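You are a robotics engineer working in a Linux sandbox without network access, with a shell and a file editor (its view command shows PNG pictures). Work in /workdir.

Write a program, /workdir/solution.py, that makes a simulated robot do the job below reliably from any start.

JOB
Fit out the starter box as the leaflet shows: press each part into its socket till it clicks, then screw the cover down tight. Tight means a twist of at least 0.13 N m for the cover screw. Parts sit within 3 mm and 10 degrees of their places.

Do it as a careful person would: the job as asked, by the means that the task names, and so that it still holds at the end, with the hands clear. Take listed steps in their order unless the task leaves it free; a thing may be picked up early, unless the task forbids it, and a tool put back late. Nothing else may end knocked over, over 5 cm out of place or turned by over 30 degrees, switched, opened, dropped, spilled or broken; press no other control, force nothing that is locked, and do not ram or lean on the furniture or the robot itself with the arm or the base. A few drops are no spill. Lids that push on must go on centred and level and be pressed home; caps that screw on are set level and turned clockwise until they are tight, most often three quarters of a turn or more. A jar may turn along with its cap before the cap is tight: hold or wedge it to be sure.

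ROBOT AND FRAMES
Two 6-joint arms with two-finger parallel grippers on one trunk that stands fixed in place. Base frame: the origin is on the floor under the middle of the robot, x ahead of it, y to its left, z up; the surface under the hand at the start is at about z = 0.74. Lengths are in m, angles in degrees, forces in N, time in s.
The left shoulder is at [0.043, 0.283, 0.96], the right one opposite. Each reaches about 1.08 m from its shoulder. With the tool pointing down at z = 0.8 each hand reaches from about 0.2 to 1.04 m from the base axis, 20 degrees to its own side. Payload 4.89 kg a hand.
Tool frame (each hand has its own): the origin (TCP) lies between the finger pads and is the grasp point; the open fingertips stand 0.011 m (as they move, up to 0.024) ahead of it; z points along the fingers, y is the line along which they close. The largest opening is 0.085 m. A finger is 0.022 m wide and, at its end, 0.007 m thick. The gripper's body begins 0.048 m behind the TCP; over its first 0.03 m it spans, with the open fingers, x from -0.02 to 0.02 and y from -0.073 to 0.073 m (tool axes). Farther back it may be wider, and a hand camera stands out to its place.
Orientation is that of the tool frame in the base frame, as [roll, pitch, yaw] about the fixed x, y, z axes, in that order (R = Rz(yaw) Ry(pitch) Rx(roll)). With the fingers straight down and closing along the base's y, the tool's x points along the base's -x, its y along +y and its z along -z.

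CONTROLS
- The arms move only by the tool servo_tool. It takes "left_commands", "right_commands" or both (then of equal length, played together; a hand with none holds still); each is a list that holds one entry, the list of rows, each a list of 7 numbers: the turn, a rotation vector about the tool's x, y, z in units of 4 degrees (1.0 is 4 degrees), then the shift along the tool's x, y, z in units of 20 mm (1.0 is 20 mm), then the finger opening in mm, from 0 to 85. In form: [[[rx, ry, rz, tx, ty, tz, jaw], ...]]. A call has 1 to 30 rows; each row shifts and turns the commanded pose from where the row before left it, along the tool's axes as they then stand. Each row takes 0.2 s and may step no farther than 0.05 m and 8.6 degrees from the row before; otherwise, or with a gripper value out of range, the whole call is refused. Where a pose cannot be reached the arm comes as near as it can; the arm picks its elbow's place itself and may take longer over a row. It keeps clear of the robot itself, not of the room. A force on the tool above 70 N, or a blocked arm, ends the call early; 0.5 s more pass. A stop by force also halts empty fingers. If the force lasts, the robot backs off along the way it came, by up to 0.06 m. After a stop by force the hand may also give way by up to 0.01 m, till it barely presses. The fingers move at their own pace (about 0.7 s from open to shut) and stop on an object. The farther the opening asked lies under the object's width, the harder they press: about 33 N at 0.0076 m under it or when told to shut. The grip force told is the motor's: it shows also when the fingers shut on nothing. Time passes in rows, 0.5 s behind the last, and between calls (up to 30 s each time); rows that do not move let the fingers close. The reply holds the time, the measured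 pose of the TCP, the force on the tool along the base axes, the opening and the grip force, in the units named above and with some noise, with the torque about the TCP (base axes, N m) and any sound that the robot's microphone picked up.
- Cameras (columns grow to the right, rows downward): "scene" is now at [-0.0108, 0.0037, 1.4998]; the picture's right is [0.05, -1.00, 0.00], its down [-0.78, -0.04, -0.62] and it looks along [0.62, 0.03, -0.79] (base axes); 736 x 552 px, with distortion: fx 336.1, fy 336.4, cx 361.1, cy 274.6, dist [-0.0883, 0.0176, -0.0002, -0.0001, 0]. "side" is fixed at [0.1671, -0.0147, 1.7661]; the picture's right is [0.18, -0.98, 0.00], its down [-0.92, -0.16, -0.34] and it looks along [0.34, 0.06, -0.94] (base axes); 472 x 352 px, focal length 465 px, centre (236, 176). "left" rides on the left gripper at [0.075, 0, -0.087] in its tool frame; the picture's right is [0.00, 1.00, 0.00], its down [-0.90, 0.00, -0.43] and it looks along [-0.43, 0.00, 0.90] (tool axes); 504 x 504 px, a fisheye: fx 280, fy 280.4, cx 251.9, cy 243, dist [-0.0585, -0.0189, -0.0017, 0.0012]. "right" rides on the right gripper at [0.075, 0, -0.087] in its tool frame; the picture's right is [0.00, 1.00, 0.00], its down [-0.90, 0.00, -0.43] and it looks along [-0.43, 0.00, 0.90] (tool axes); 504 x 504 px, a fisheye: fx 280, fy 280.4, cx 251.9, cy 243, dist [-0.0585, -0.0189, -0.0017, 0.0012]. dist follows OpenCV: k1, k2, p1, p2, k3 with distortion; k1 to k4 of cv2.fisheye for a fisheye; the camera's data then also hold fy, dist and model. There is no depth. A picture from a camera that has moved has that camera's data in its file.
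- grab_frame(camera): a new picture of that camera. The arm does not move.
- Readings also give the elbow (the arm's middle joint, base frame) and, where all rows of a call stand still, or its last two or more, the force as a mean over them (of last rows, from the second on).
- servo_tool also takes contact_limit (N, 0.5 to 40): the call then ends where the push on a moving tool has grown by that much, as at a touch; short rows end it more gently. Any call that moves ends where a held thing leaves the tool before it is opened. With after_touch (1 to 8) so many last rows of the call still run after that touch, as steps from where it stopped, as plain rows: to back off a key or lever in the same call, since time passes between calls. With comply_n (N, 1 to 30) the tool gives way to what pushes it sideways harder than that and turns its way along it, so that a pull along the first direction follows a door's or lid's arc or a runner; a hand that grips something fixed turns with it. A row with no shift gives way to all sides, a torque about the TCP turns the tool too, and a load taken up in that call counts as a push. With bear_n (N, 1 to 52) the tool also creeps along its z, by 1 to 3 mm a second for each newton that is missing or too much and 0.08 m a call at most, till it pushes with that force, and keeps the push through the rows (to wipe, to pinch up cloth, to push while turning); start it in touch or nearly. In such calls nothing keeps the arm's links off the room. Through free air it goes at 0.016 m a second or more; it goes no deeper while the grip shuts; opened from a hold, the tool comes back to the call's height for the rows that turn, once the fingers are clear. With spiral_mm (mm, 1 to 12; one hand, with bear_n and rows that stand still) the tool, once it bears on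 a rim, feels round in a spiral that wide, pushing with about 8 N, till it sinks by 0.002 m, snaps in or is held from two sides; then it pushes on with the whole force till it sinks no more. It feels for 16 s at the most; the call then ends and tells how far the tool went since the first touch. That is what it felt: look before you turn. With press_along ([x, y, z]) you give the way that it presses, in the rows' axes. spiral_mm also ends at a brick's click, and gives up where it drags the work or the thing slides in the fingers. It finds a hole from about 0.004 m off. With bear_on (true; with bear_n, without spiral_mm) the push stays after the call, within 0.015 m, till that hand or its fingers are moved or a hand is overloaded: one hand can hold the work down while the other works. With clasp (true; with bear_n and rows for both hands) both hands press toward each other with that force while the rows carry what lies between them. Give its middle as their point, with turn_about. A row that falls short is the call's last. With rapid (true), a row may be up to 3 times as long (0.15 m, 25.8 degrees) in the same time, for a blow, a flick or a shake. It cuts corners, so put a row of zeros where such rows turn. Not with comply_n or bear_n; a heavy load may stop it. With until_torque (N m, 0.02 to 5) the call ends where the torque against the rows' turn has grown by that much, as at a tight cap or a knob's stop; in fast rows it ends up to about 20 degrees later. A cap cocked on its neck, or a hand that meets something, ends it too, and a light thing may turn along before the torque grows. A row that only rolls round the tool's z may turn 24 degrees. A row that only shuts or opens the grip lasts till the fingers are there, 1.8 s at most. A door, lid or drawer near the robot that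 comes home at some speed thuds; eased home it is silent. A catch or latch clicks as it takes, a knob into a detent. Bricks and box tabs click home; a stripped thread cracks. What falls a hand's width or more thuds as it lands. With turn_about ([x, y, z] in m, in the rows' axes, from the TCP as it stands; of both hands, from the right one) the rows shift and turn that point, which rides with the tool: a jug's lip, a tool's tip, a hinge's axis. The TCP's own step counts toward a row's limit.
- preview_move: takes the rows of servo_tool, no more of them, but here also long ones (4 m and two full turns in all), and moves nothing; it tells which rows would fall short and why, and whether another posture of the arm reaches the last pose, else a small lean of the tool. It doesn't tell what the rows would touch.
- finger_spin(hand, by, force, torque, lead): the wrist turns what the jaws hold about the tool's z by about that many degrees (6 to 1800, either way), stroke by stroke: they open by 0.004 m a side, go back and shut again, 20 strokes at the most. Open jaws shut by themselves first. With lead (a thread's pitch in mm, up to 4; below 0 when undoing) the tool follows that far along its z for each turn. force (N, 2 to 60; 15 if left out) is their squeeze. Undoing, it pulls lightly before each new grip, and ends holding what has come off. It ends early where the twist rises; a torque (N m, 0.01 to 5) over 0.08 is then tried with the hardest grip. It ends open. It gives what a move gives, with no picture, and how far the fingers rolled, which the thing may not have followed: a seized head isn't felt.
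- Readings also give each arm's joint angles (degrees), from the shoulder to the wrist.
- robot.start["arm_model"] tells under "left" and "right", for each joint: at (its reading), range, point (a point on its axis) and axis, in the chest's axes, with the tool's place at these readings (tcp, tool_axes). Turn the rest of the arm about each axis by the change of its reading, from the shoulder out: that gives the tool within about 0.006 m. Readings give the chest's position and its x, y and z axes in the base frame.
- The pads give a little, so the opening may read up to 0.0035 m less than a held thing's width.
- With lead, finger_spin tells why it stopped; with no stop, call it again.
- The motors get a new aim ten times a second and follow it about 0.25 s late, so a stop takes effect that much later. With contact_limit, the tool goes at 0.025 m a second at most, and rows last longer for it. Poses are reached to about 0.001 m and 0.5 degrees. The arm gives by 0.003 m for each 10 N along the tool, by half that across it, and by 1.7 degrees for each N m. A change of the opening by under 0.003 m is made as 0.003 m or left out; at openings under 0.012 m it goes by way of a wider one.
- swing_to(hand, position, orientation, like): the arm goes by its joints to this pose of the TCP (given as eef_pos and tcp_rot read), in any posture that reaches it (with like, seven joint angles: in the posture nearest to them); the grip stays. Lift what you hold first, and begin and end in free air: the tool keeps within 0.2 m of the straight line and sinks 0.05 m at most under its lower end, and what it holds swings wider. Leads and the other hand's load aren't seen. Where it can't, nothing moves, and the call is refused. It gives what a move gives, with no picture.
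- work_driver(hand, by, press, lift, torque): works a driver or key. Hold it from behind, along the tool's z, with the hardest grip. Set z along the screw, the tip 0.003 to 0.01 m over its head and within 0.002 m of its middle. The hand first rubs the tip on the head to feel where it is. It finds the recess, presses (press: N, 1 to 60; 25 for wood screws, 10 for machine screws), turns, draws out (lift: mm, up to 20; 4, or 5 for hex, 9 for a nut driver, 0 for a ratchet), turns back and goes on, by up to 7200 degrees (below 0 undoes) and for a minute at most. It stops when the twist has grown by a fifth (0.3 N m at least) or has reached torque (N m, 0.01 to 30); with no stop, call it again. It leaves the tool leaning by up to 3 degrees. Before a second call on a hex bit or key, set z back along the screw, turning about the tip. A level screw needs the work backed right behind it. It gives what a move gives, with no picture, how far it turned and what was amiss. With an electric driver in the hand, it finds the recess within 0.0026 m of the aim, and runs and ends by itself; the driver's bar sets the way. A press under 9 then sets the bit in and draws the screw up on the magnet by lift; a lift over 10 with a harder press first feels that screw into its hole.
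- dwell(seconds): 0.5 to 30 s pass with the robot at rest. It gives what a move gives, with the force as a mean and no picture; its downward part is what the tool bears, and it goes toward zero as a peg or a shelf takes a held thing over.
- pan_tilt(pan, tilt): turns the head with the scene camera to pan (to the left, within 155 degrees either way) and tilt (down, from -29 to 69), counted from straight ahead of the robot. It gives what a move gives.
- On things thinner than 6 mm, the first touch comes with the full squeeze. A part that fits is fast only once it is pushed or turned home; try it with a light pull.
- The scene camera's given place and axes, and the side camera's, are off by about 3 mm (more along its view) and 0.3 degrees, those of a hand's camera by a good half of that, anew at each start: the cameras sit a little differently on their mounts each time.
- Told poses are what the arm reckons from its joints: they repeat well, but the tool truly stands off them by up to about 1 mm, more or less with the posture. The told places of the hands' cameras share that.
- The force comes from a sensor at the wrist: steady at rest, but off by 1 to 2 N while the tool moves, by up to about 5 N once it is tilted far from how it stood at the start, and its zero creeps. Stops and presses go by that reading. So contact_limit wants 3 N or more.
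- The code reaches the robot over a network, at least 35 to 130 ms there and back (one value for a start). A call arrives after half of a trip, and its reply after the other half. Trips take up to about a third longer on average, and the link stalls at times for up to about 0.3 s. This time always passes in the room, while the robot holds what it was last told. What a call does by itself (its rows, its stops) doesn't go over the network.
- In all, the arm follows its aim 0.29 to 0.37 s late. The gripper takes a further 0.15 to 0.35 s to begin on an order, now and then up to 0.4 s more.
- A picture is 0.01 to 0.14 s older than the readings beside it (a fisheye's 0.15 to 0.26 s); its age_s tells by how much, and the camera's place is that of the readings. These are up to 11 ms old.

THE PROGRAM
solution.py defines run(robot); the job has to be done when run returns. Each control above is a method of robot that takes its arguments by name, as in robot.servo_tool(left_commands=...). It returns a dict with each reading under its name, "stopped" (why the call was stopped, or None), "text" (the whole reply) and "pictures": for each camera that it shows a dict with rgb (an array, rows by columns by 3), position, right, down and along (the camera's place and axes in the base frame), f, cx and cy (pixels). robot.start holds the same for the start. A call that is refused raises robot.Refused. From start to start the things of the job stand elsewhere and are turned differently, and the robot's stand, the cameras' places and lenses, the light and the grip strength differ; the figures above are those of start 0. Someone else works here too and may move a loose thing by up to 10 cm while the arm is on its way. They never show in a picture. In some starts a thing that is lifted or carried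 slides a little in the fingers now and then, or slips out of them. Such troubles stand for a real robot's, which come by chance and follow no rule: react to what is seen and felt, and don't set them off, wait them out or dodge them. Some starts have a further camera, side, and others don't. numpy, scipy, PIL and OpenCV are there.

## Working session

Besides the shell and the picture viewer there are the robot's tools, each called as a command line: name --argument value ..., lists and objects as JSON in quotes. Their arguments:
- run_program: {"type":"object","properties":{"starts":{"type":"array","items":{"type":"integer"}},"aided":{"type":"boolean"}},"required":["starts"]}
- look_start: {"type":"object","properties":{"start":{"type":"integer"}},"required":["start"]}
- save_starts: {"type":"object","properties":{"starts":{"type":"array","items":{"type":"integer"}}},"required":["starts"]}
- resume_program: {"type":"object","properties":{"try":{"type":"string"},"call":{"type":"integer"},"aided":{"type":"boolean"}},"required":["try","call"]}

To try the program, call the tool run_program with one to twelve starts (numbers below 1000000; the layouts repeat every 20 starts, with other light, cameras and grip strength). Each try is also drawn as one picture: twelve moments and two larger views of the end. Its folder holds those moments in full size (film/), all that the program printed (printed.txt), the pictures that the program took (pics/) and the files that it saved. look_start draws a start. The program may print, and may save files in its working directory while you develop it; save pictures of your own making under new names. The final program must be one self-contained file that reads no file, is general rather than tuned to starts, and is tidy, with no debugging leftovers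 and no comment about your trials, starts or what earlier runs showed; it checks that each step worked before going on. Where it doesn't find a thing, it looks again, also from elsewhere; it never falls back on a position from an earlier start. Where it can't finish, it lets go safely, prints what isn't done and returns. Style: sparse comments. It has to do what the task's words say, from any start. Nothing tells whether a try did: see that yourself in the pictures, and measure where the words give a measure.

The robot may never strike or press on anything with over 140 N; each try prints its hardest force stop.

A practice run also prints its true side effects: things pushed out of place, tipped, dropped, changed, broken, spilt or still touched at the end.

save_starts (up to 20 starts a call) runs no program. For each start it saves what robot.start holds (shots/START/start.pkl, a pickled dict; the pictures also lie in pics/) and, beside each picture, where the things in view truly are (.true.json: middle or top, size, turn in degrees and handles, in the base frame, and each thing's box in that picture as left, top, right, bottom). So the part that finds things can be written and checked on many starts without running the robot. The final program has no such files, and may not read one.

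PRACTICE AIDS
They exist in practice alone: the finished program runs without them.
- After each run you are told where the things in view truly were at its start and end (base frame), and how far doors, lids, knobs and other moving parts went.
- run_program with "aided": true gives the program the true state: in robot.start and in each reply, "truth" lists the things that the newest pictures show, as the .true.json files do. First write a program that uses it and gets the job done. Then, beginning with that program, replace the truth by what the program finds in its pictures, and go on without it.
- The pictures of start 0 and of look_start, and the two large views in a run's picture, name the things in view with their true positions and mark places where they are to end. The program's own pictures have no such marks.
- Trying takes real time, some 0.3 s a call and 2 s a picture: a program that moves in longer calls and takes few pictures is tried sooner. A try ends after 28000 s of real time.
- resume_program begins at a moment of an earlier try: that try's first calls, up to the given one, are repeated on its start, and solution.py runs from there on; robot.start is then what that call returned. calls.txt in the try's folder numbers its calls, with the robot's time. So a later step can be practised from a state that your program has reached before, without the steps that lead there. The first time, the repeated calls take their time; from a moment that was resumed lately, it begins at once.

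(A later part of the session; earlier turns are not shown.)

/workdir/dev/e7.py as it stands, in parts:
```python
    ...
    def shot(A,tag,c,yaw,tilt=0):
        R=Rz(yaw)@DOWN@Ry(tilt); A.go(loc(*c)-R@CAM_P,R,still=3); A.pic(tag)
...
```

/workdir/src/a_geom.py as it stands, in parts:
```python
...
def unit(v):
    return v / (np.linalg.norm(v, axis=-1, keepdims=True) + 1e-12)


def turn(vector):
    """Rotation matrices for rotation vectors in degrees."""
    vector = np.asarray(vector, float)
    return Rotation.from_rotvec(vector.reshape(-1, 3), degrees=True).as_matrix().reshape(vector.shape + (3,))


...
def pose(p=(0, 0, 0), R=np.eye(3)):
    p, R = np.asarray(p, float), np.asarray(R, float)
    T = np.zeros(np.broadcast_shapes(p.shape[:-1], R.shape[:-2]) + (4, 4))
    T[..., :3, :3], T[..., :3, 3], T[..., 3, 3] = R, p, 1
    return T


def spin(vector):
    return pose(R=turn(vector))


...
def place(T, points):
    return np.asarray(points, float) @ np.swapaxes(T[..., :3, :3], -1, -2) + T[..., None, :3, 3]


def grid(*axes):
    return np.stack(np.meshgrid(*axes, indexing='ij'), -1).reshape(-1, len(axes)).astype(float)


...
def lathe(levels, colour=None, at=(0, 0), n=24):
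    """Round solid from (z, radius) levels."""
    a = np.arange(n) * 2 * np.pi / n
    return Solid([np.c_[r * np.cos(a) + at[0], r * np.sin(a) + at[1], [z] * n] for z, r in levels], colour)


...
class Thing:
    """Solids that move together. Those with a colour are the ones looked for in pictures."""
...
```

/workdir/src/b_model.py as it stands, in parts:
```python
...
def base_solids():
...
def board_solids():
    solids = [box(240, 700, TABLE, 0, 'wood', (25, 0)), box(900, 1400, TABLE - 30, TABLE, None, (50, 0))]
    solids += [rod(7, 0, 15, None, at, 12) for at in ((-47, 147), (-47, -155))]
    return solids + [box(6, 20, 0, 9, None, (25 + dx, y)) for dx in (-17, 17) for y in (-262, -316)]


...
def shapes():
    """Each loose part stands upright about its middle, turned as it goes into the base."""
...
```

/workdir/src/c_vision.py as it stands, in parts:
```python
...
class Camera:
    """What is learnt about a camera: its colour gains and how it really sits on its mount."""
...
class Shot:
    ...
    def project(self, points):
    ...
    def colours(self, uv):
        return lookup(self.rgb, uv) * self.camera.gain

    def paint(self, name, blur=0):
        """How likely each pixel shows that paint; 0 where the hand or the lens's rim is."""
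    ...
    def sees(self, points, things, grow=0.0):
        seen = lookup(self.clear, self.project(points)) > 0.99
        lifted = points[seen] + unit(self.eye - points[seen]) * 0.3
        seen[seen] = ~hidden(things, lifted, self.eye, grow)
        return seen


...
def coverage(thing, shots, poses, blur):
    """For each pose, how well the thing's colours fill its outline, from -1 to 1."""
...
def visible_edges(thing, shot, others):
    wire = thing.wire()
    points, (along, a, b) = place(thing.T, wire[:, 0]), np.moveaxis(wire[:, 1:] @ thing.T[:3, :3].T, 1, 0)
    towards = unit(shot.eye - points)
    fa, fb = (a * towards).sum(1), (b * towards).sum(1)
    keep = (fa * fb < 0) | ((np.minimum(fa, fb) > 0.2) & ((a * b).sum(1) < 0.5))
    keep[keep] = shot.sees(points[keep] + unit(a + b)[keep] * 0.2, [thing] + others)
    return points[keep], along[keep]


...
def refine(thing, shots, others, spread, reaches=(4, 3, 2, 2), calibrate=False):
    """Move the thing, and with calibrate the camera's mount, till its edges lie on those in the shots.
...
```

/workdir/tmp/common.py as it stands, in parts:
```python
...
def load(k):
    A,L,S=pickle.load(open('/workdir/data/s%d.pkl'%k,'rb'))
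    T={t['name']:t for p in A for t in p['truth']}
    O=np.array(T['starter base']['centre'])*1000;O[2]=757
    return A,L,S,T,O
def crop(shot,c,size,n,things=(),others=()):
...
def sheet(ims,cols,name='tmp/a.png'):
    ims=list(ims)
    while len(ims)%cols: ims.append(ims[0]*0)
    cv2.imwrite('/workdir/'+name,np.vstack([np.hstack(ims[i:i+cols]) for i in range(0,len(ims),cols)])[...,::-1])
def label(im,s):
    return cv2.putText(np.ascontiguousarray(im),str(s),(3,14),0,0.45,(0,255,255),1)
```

View /workdir/tmp/a.png

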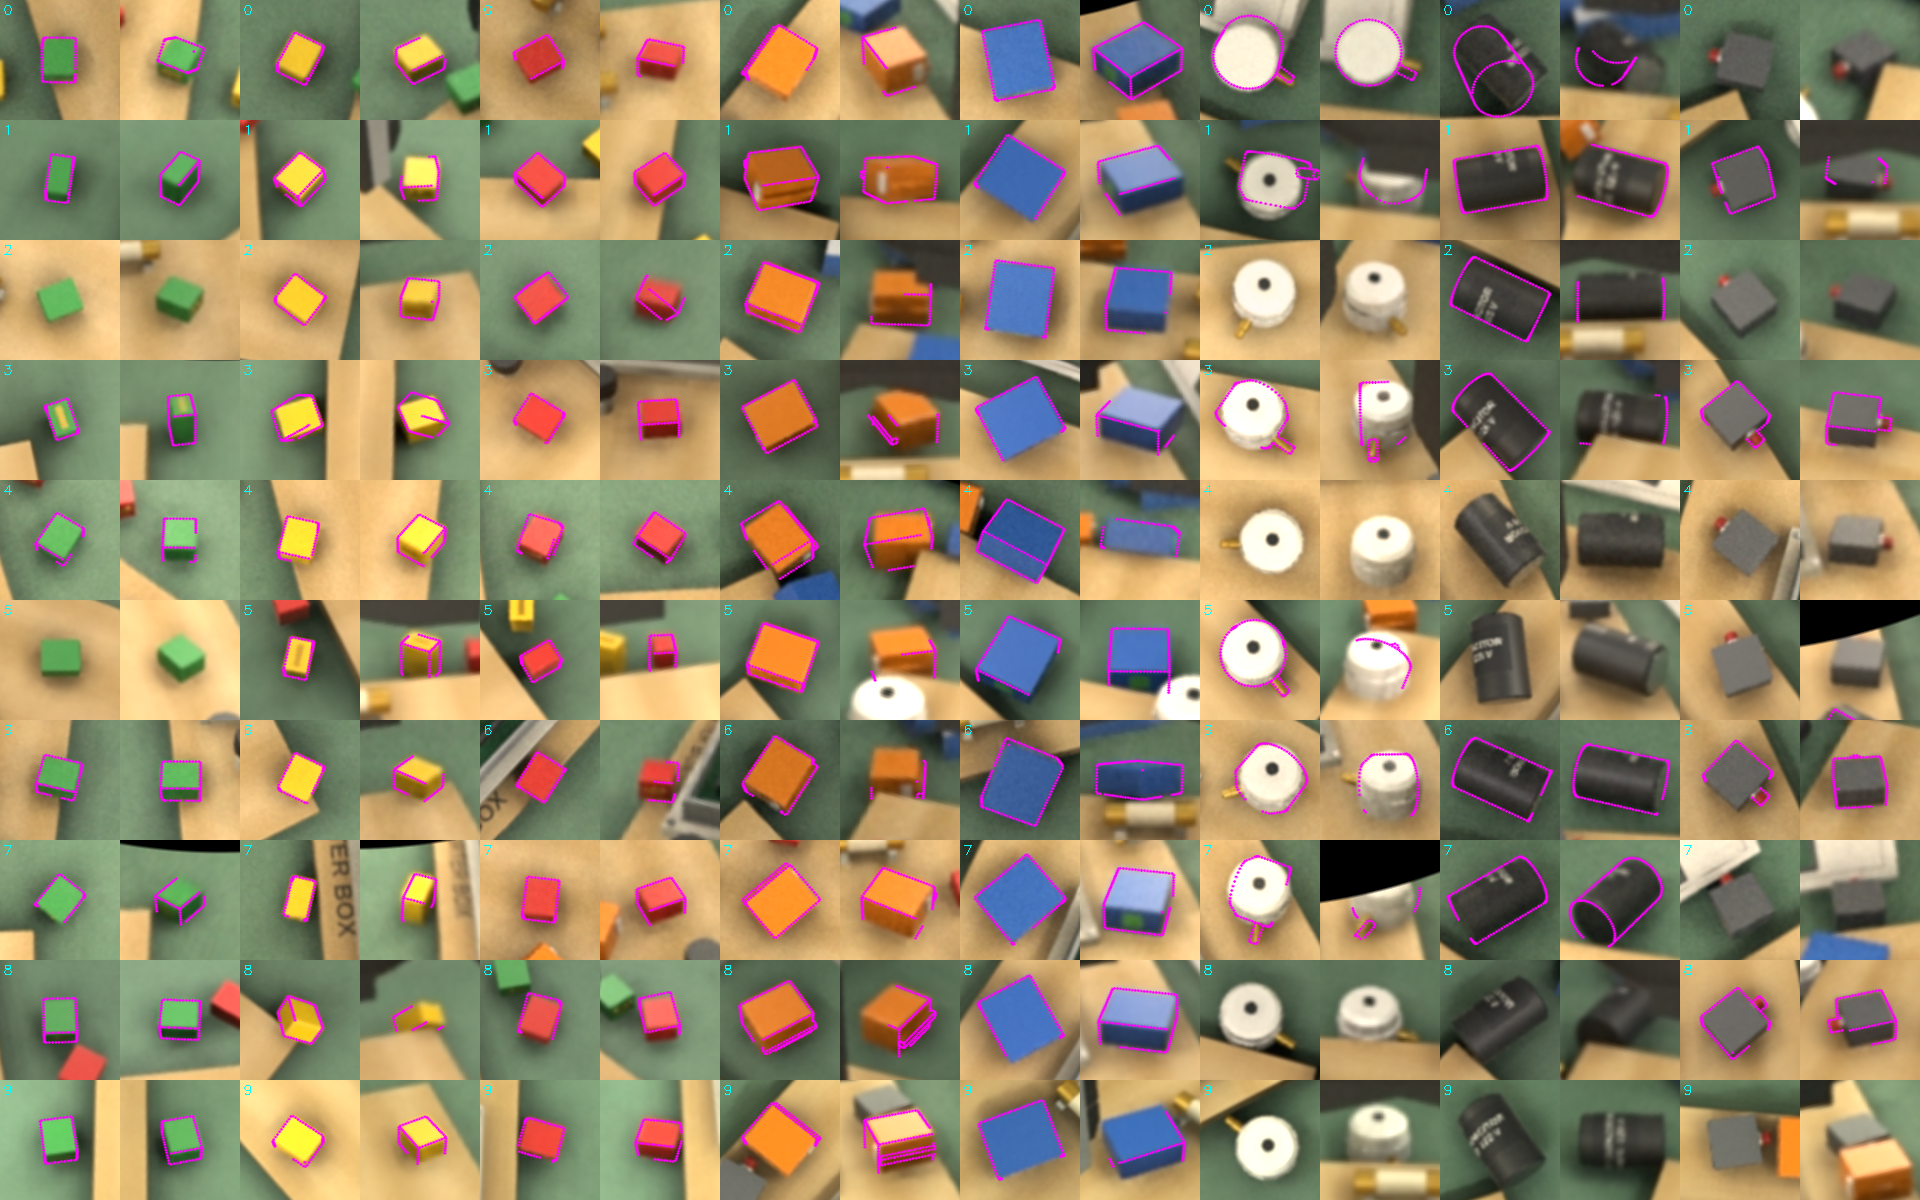

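```bash
cd /workdir && cat > tmp/t3.py <<'E'
exec(open('tmp/common.py').read())
cals=pickle.load(open('tmp/cals.pkl','rb'))
show=dict(wood=(150,120,80),table=(70,90,70),pcb=(0,70,0),red=(255,0,0),yellow=(255,255,0),green=(0,255,0),orange=(255,128,0),blue=(0,0,255),brass=(255,0,255),white=(255,255,255),steel=(170,170,220),grey=(0,200,200),black=(110,0,110))
ims=[]
for k,i in ((0,8),(2,9),(4,5),(5,9),(8,8),(9,8)):
    A,L,S,T,O=load(k); cam=Camera(); cam.mount,cam.gain,B=cals[k,0]
    s=Shot(A[i],cam,True)
    ims+=[np.clip(s.rgb*cam.gain,0,255).astype(np.uint8)[:400],np.clip(sum(s.paint(n)[...,None]*np.array(c) for n,c in show.items()),0,255).astype(np.uint8)[:400]]
sheet(ims,4)
E
python tmp/t3.py
```

```text
(no output)
```

View /workdir/tmp/a.png

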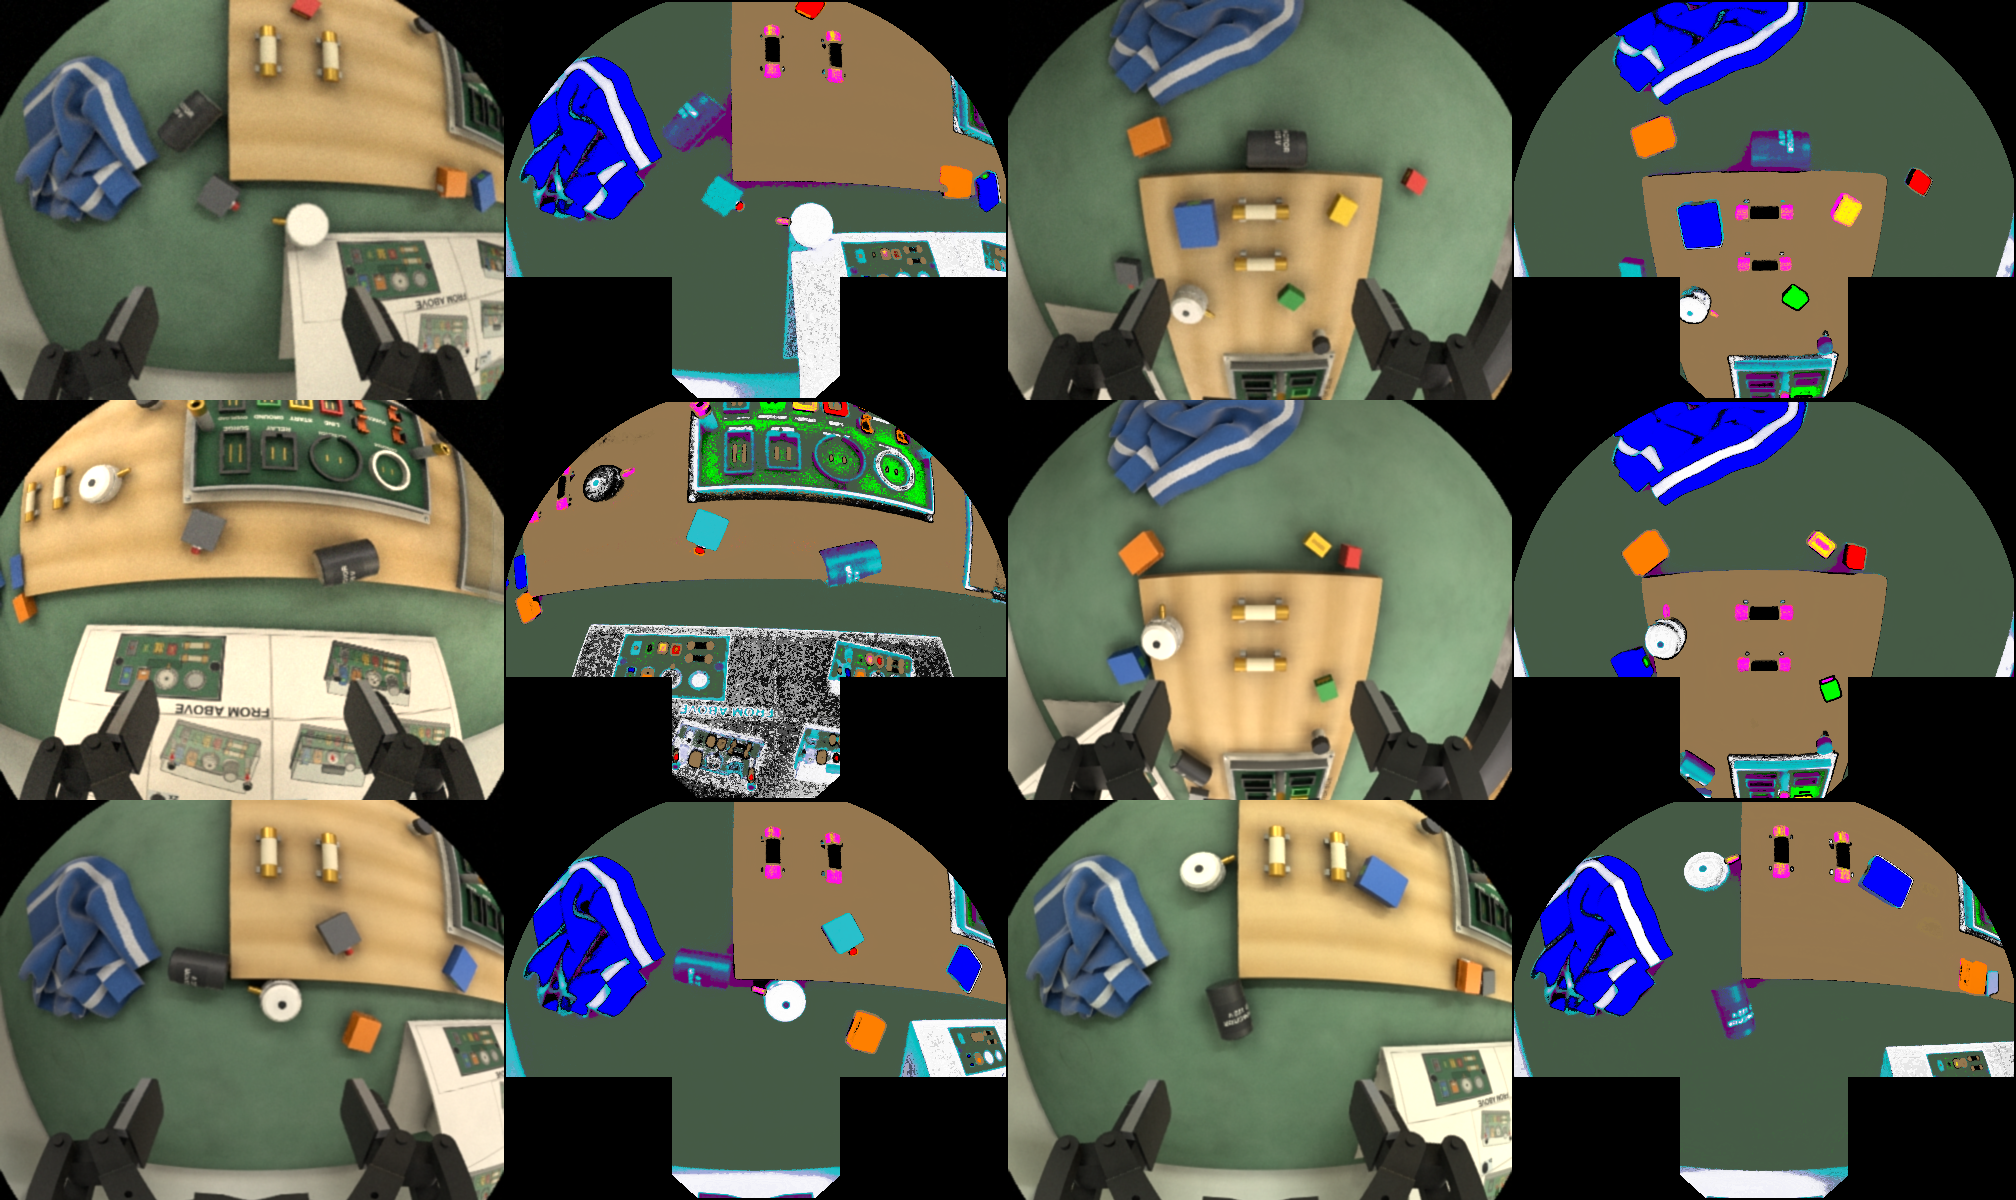

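```bash
cd /workdir && cat > tmp/gt.py <<'E'
exec(open('tmp/common.py').read())
cals=pickle.load(open('tmp/cals.pkl','rb'))
NM={'breaker':'overload breaker','capacitor':'start capacitor','relay':'start relay'}
ims=[]; res={}
for k in map(int,sys.argv[1:]):
    A,L,S,T,O=load(k); s='%2d'%k; t0=time.time()
    cam=Camera(); cam.mount,cam.gain,B=cals[k,0]
    base=Thing('base',base_solids(),B); board=Thing('board',board_solids(),B)
    shots=[Shot(p,cam,True) for p in A[:11]]
    others=[base,board]
    for n,v in shapes().items():
        t=Thing(n,v); tr=T[NM.get(n,n)]; c=np.array(tr['centre'])*1000+B[:3,3]-O
        sh=sorted((x for x in shots if x.sees(c[None],others)[0]),key=lambda x:np.linalg.norm(x.eye-c))[:6]
        g=grid(np.arange(0,360,10),np.arange(0,360,15) if 5<tr['tilt']<175 else [0])
        Rs=turn(g[:,:1]*Z)@turn(tr['tilt']*X)@turn(g[:,1:]*Z)
        off={'breaker':(0,0,-4),'relay':(1.75,0,0),'air switch':(6.5,0,0)}.get(n,(0,0,0))
        if n=='air switch': off=(0,0,0)
        Ts=pose(c+Rs@np.array(off,float),Rs)
        sc=coverage(t,sh,Ts,1)-0.05*np.maximum(0,-gap(others,place(Ts,t.solids[0].corners)).min(1))
        best=[]
        for U in Ts[np.argsort(-sc)[:8]]:
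            t.T=U; q=refine(t,sh,others,[1,1,1,4,4,4]); best.append((q,t.T))
        q,t.T=max(best,key=lambda r:r[0]); res[k,n]=t.T
        s+=' | %s %.2f %.1f %.0f'%(n[:3],q,np.linalg.norm(t.T[:3,3]-t.T[:3,:3]@off-c),np.degrees(np.arccos(t.T[2,2]))-tr['tilt'])
        ims.append(label(np.hstack([crop(x,c,75,120,[t],others) for x in (sh[0],sh[min(3,len(sh)-1)])]),k))
    print(s,'%.0fs'%(time.time()-t0),flush=True)
sheet(ims,8,'tmp/g%s.png'%sys.argv[1])
pickle.dump(res,open('tmp/gt%s.pkl'%sys.argv[1],'wb'))
E
export OMP_NUM_THREADS=1 OPENBLAS_NUM_THREADS=1; python tmp/gt.py 0 1 2 3 4 5 6 7 8 9 > tmp/o1 & python tmp/gt.py 10 11 12 13 14 15 16 17 18 19 >tmp/o2; wait; cat tmp/o1 tmp/o2 | cut -c1-200 | head -8
```

```text
 0 | gre 0.79 0.9 -0 | yel 0.65 1.3 2 | red 0.80 0.8 1 | bre 0.51 0.7 3 | air 0.33 1.8 1 | cap 0.45 1.0 -1 | rel 0.66 1.1 2 | sur 0.75 0.9 1 2s
 1 | gre 0.76 0.5 1 | yel 0.66 0.5 0 | red 0.78 0.2 -0 | bre 0.57 0.7 -1 | air 0.18 1.3 1 | cap 0.59 0.3 1 | rel 0.55 0.7 2 | sur 0.78 0.7 0 2s
 2 | gre 0.78 0.5 -0 | yel 0.69 0.9 2 | red 0.78 0.5 1 | bre 0.63 0.7 -2 | air 0.25 2.3 3 | cap 0.58 0.6 -2 | rel 0.64 3.4 2 | sur 0.81 0.7 1 2s
 3 | gre 0.74 0.8 1 | yel 0.73 0.4 -0 | red 0.83 0.5 -1 | bre 0.63 0.4 0 | air 0.30 1.8 3 | cap 0.55 0.8 2 | rel 0.70 1.2 -1 | sur 0.81 1.0 1 2s
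 4 | gre 0.79 0.5 -0 | yel 0.72 0.5 1 | red 0.83 0.4 -1 | bre 0.72 1.0 1 | air 0.28 2.4 5 | cap 0.59 1.0 -0 | rel 0.63 1.6 -1 | sur 0.71 0.8 0 2s
 5 | gre 0.87 0.3 -1 | yel 0.75 0.5 0 | red 0.69 1.0 -1 | bre 0.75 0.7 -1 | air 0.61 5.3 4 | cap 0.55 0.8 2 | rel 0.68 0.9 -2 | sur 0.83 0.4 -0 2s
 6 | gre 0.75 0.4 -2 | yel 0.70 0.3 -2 | red 0.85 0.3 -3 | bre 0.72 0.7 -0 | air 0.31 1.5 7 | cap 0.59 0.6 0 | rel 0.62 0.6 -1 | sur 0.78 0.9 0 2s
 7 | gre 0.67 0.6 3 | yel 0.75 0.5 0 | red 0.73 0.2 -1 | bre 0.61 0.7 1 | air 0.27 2.1 4 | cap 0.58 1.4 1 | rel 0.67 0.6 -1 | sur 0.82 0.8 1 3s
```

View /workdir/tmp/g10.png

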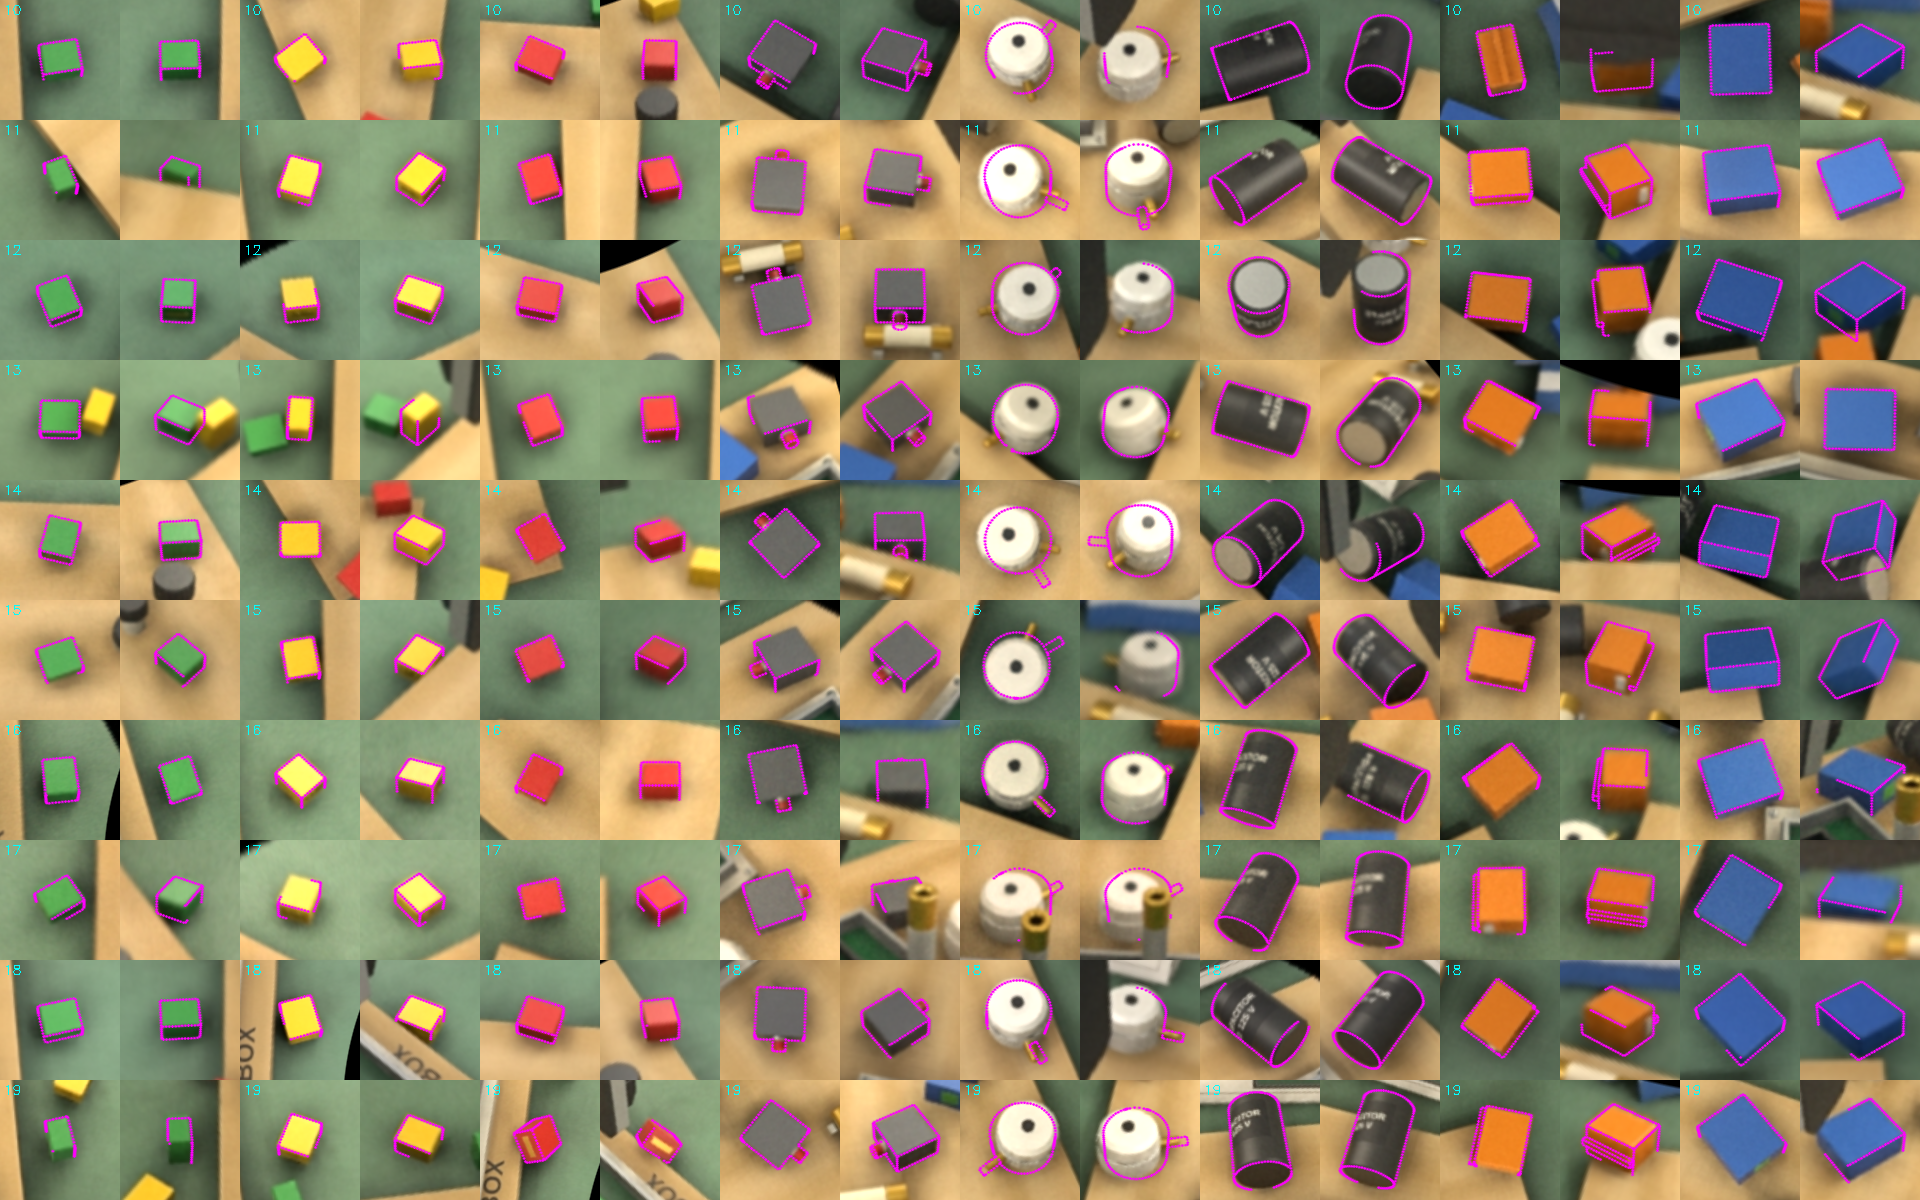

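```bash
cd /workdir && sed -i "s/        if n=='air switch': off=(0,0,0)//" tmp/gt.py && python - <<'E'
s=open('src/c_vision.py').read()
s=s.replace("""    keep[keep] = shot.sees(points[keep] + unit(a + b)[keep] * 0.2, [thing] + others)
""","""    keep[keep] = shot.sees(points[keep] + unit(a + b)[keep] * 0.2, [thing]) & shot.sees(points[keep], others, -1)
""")
open('src/c_vision.py','w').write(s)
E
export OMP_NUM_THREADS=1 OPENBLAS_NUM_THREADS=1; python tmp/gt.py 0 1 2 3 4 5 6 7 8 9 > tmp/o1 & python tmp/gt.py 10 11 12 13 14 15 16 17 18 19 >tmp/o2; wait; cat tmp/o1 tmp/o2 | cut -d'|' -f1,6 | tr '\n' ' '
cat > tmp/t4.py <<'E'
exec(open('tmp/common.py').read())
cals=pickle.load(open('tmp/cals.pkl','rb')); G=pickle.load(open('tmp/gt0.pkl','rb'))
A,L,T=pickle.load(open('runs/007_start2/e5.pkl','rb'))
NM={'breaker':'overload breaker','capacitor':'start capacitor','relay':'start relay'}
cam=Camera(); cam.mount,cam.gain,B=cals[2,0]
ims=[]
for n in ('air switch','relay','breaker','surge module','green jumper','capacitor'):
    t=Thing(n,shapes()[n],G[2,n]); sh=[Shot(p,cam,True) for p in A if p['tag']==NM.get(n,n)][:3 if n=='capacitor' else 4]
    q=refine(t,sh,[],[2,2,2,5,5,5]); print(n,q,t.T[:3,3]-B[:3,3],t.T[2,:3])
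    if n in('air switch','relay'): ims+=[crop(s,t.T[:3,3],75,480,[t]) for s in sh]
    else:
        h=t.solids[0].high[2]
        best=max(((unit(s.eye-t.T[:3,3])@t.T[:3,2]*sg,i,sg) for i,s in enumerate(sh) for sg in (1,-1)))
        row=[]
        for sg in (1,-1):
            s=max(sh,key=lambda s:unit(s.eye-t.T[:3,3])@t.T[:3,2]*sg)
            g=grid(np.arange(-24,24,.1),np.arange(-24,24,.1),[h*sg])[:,[1,0,2]]
            im=np.clip(s.colours(s.project(place(t.T,g))),0,255).astype(np.uint8).reshape(480,480,3).copy()
            im[::50,::5]=255; im[::5,::50]=255; im=np.roll(im,0,0); row.append(im[120:360])
        ims.append(np.vstack(row))
sheet(ims,4)
E
python tmp/t4.py
```

```text
 0 | air 0.51 1.1 -1   1 | air 0.57 1.3 5   2 | air 0.60 0.7 6   3 | air 0.57 0.9 4   4 | air 0.53 1.1 6   5 | air 0.62 1.6 6   6 | air 0.53 1.6 6   7 | air 0.55 1.2 4   8 | air 0.62 3.8 5   9 | air 0.50 2.7 4  10 | air 0.52 1.1 7  11 | air 0.52 0.6 5  12 | air 0.55 0.5 6  13 | air 0.59 1.3 3  14 | air 0.61 2.6 6  15 | air 0.57 2.4 5  16 | air 0.62 2.1 5  17 | air 0.59 1.1 5  18 | air 0.55 1.7 6  19 | air 0.57 0.8 6  air switch 0.5269844084153062 [ 104.96 -210.59   14.07] [-0.1   0.07  0.99]
relay 0.5064184724123626 [ 130.83 -391.35   -5.64] [0.01 1.   0.01]
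breaker 0.597792140326529 [ 182.87 -238.24   -8.95] [-0.01  1.    0.01]
surge module 0.7148340203242095 [  84.85 -304.      9.25] [0. 1. 0.]
green jumper 0.6588631100677522 [  -7.84 -218.33    7.53] [ 0.01 -1.    0.02]
capacitor 0.43476810746672423 [  11.25 -372.42    0.38] [-1.    0.03  0.04]
```

View /workdir/tmp/a.png

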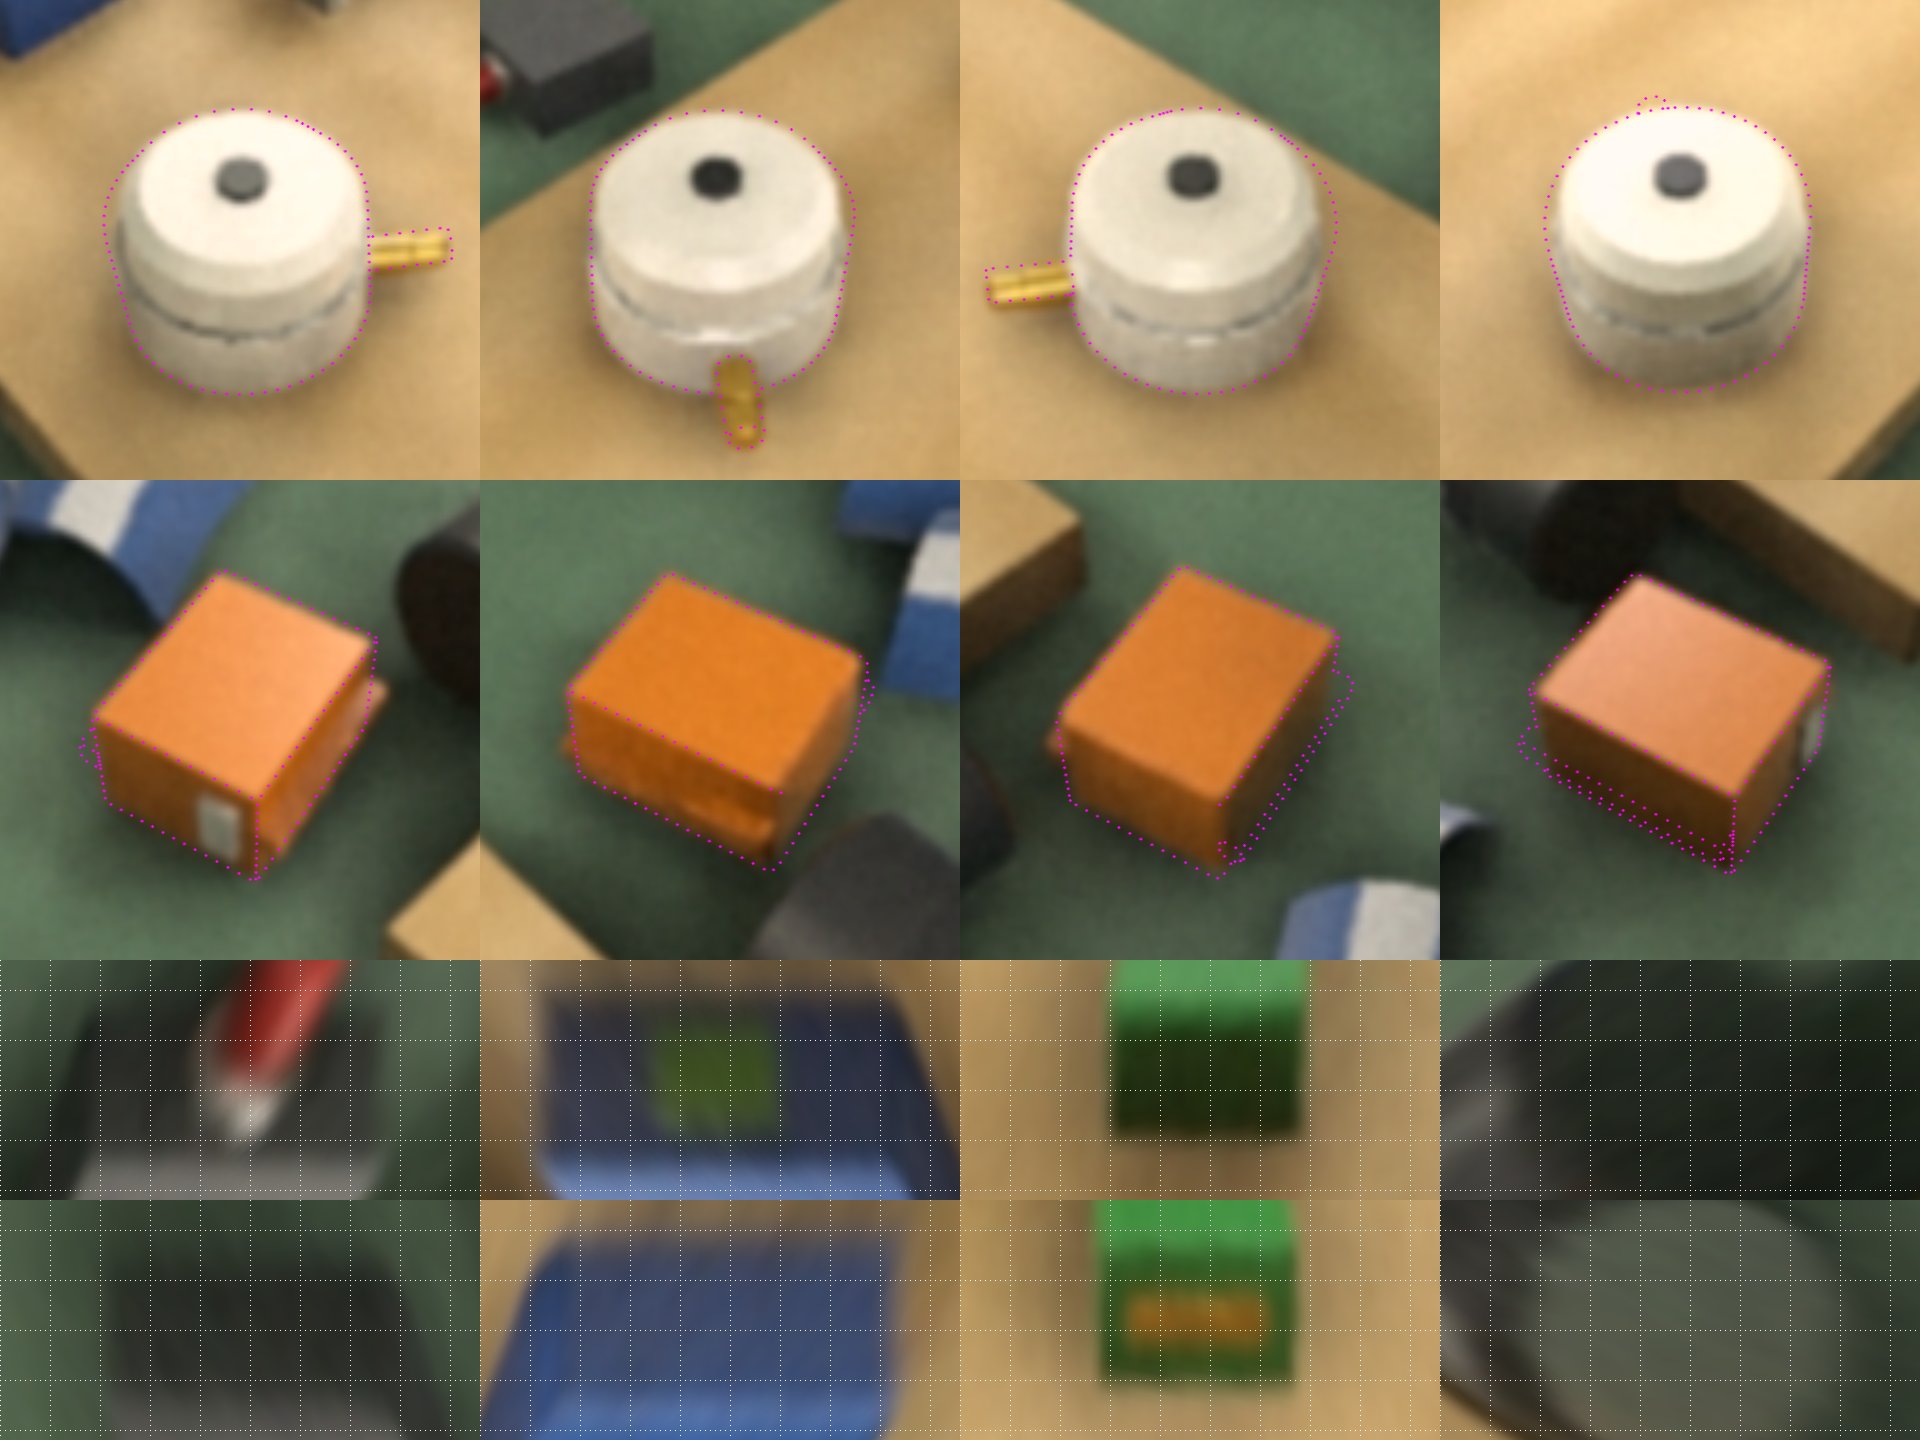

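```bash
cd /workdir && cat > tmp/t5.py <<'E'
exec(open('tmp/common.py').read())
from scipy.optimize import minimize
cals=pickle.load(open('tmp/cals.pkl','rb')); G=pickle.load(open('tmp/gt0.pkl','rb'))
A,L,T=pickle.load(open('runs/007_start2/e5.pkl','rb'))
cam=Camera(); cam.mount,cam.gain,B=cals[2,0]
sh=[Shot(p,cam,True) for p in A if p['tag']=='air switch']
U=G[2,'air switch']; yaw=np.degrees(np.arctan2(U[1,0],U[0,0])); U=pose([U[0,3],U[1,3],B[2,3]+14],turn(Z*yaw))
def mk(v):
    r1,zs,r2,z2,r3,z3,nz,nr,nl=v
    return Thing('a',[lathe([(-14,r1-.8),(-13.2,r1),(zs,r1)],'white',n=32),lathe([(zs,r2),(z2,r2),(z3,r3)],'white',n=32),rod(nr,r1,nl,'brass',n=8).at(pose((0,0,nz),turn(-90*Y))),rod(4,z3,z3+.5,'black',n=12)],U.copy())
def cost(v):
    t=mk(v); return -refine(t,sh,[],[2,2,0,0,0,5],(3,2,2))
v=np.array([20,1,18.5,10,15,14,-4,2.5,33.])
c=cost(v)
for step in (1,1,.5,.5,.25):
    for i in range(9):
        for sg in (1,-1):
            while True:
                w=v.copy(); w[i]+=sg*step*(.5 if i==7 else 1); d=cost(w)
                if d<c-1e-4: v,c=w,d
                else: break
    print(v,c)
t=mk(v); refine(t,sh,[],[2,2,0,0,0,5]); ims=[crop(s,t.T[:3,3],75,480,[t]) for s in sh]
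t=Thing('relay',shapes()['relay'],G[2,'relay']@spin(180*Z)); sh=[Shot(p,cam,True) for p in A if p['tag']=='start relay']
if t.T[1,2]<0: t.T=t.T@spin(180*X)
print(refine(t,sh,[],[2,2,2,5,5,5])); ims+=[crop(s,t.T[:3,3],75,480,[t]) for s in sh]
sheet(ims,4)
E
python tmp/t5.py
```

```text
[20.   2.  18.5 10.  14.  14.  -4.   2.5 31. ] -0.61551155091075
[20.   2.  18.5 10.  14.  14.  -4.   2.5 31. ] -0.61551155091075
[20.   2.5 18.5 10.  14.5 14.  -4.   2.5 31. ] -0.6315425455744688
[20.   2.5 18.5 10.  14.5 14.  -4.   2.5 31. ] -0.6315425455744688
[19.75  2.25 18.25 10.25 14.5  13.75 -4.25  2.5  31.  ] -0.6791569324909329
0.5407066375839367
```

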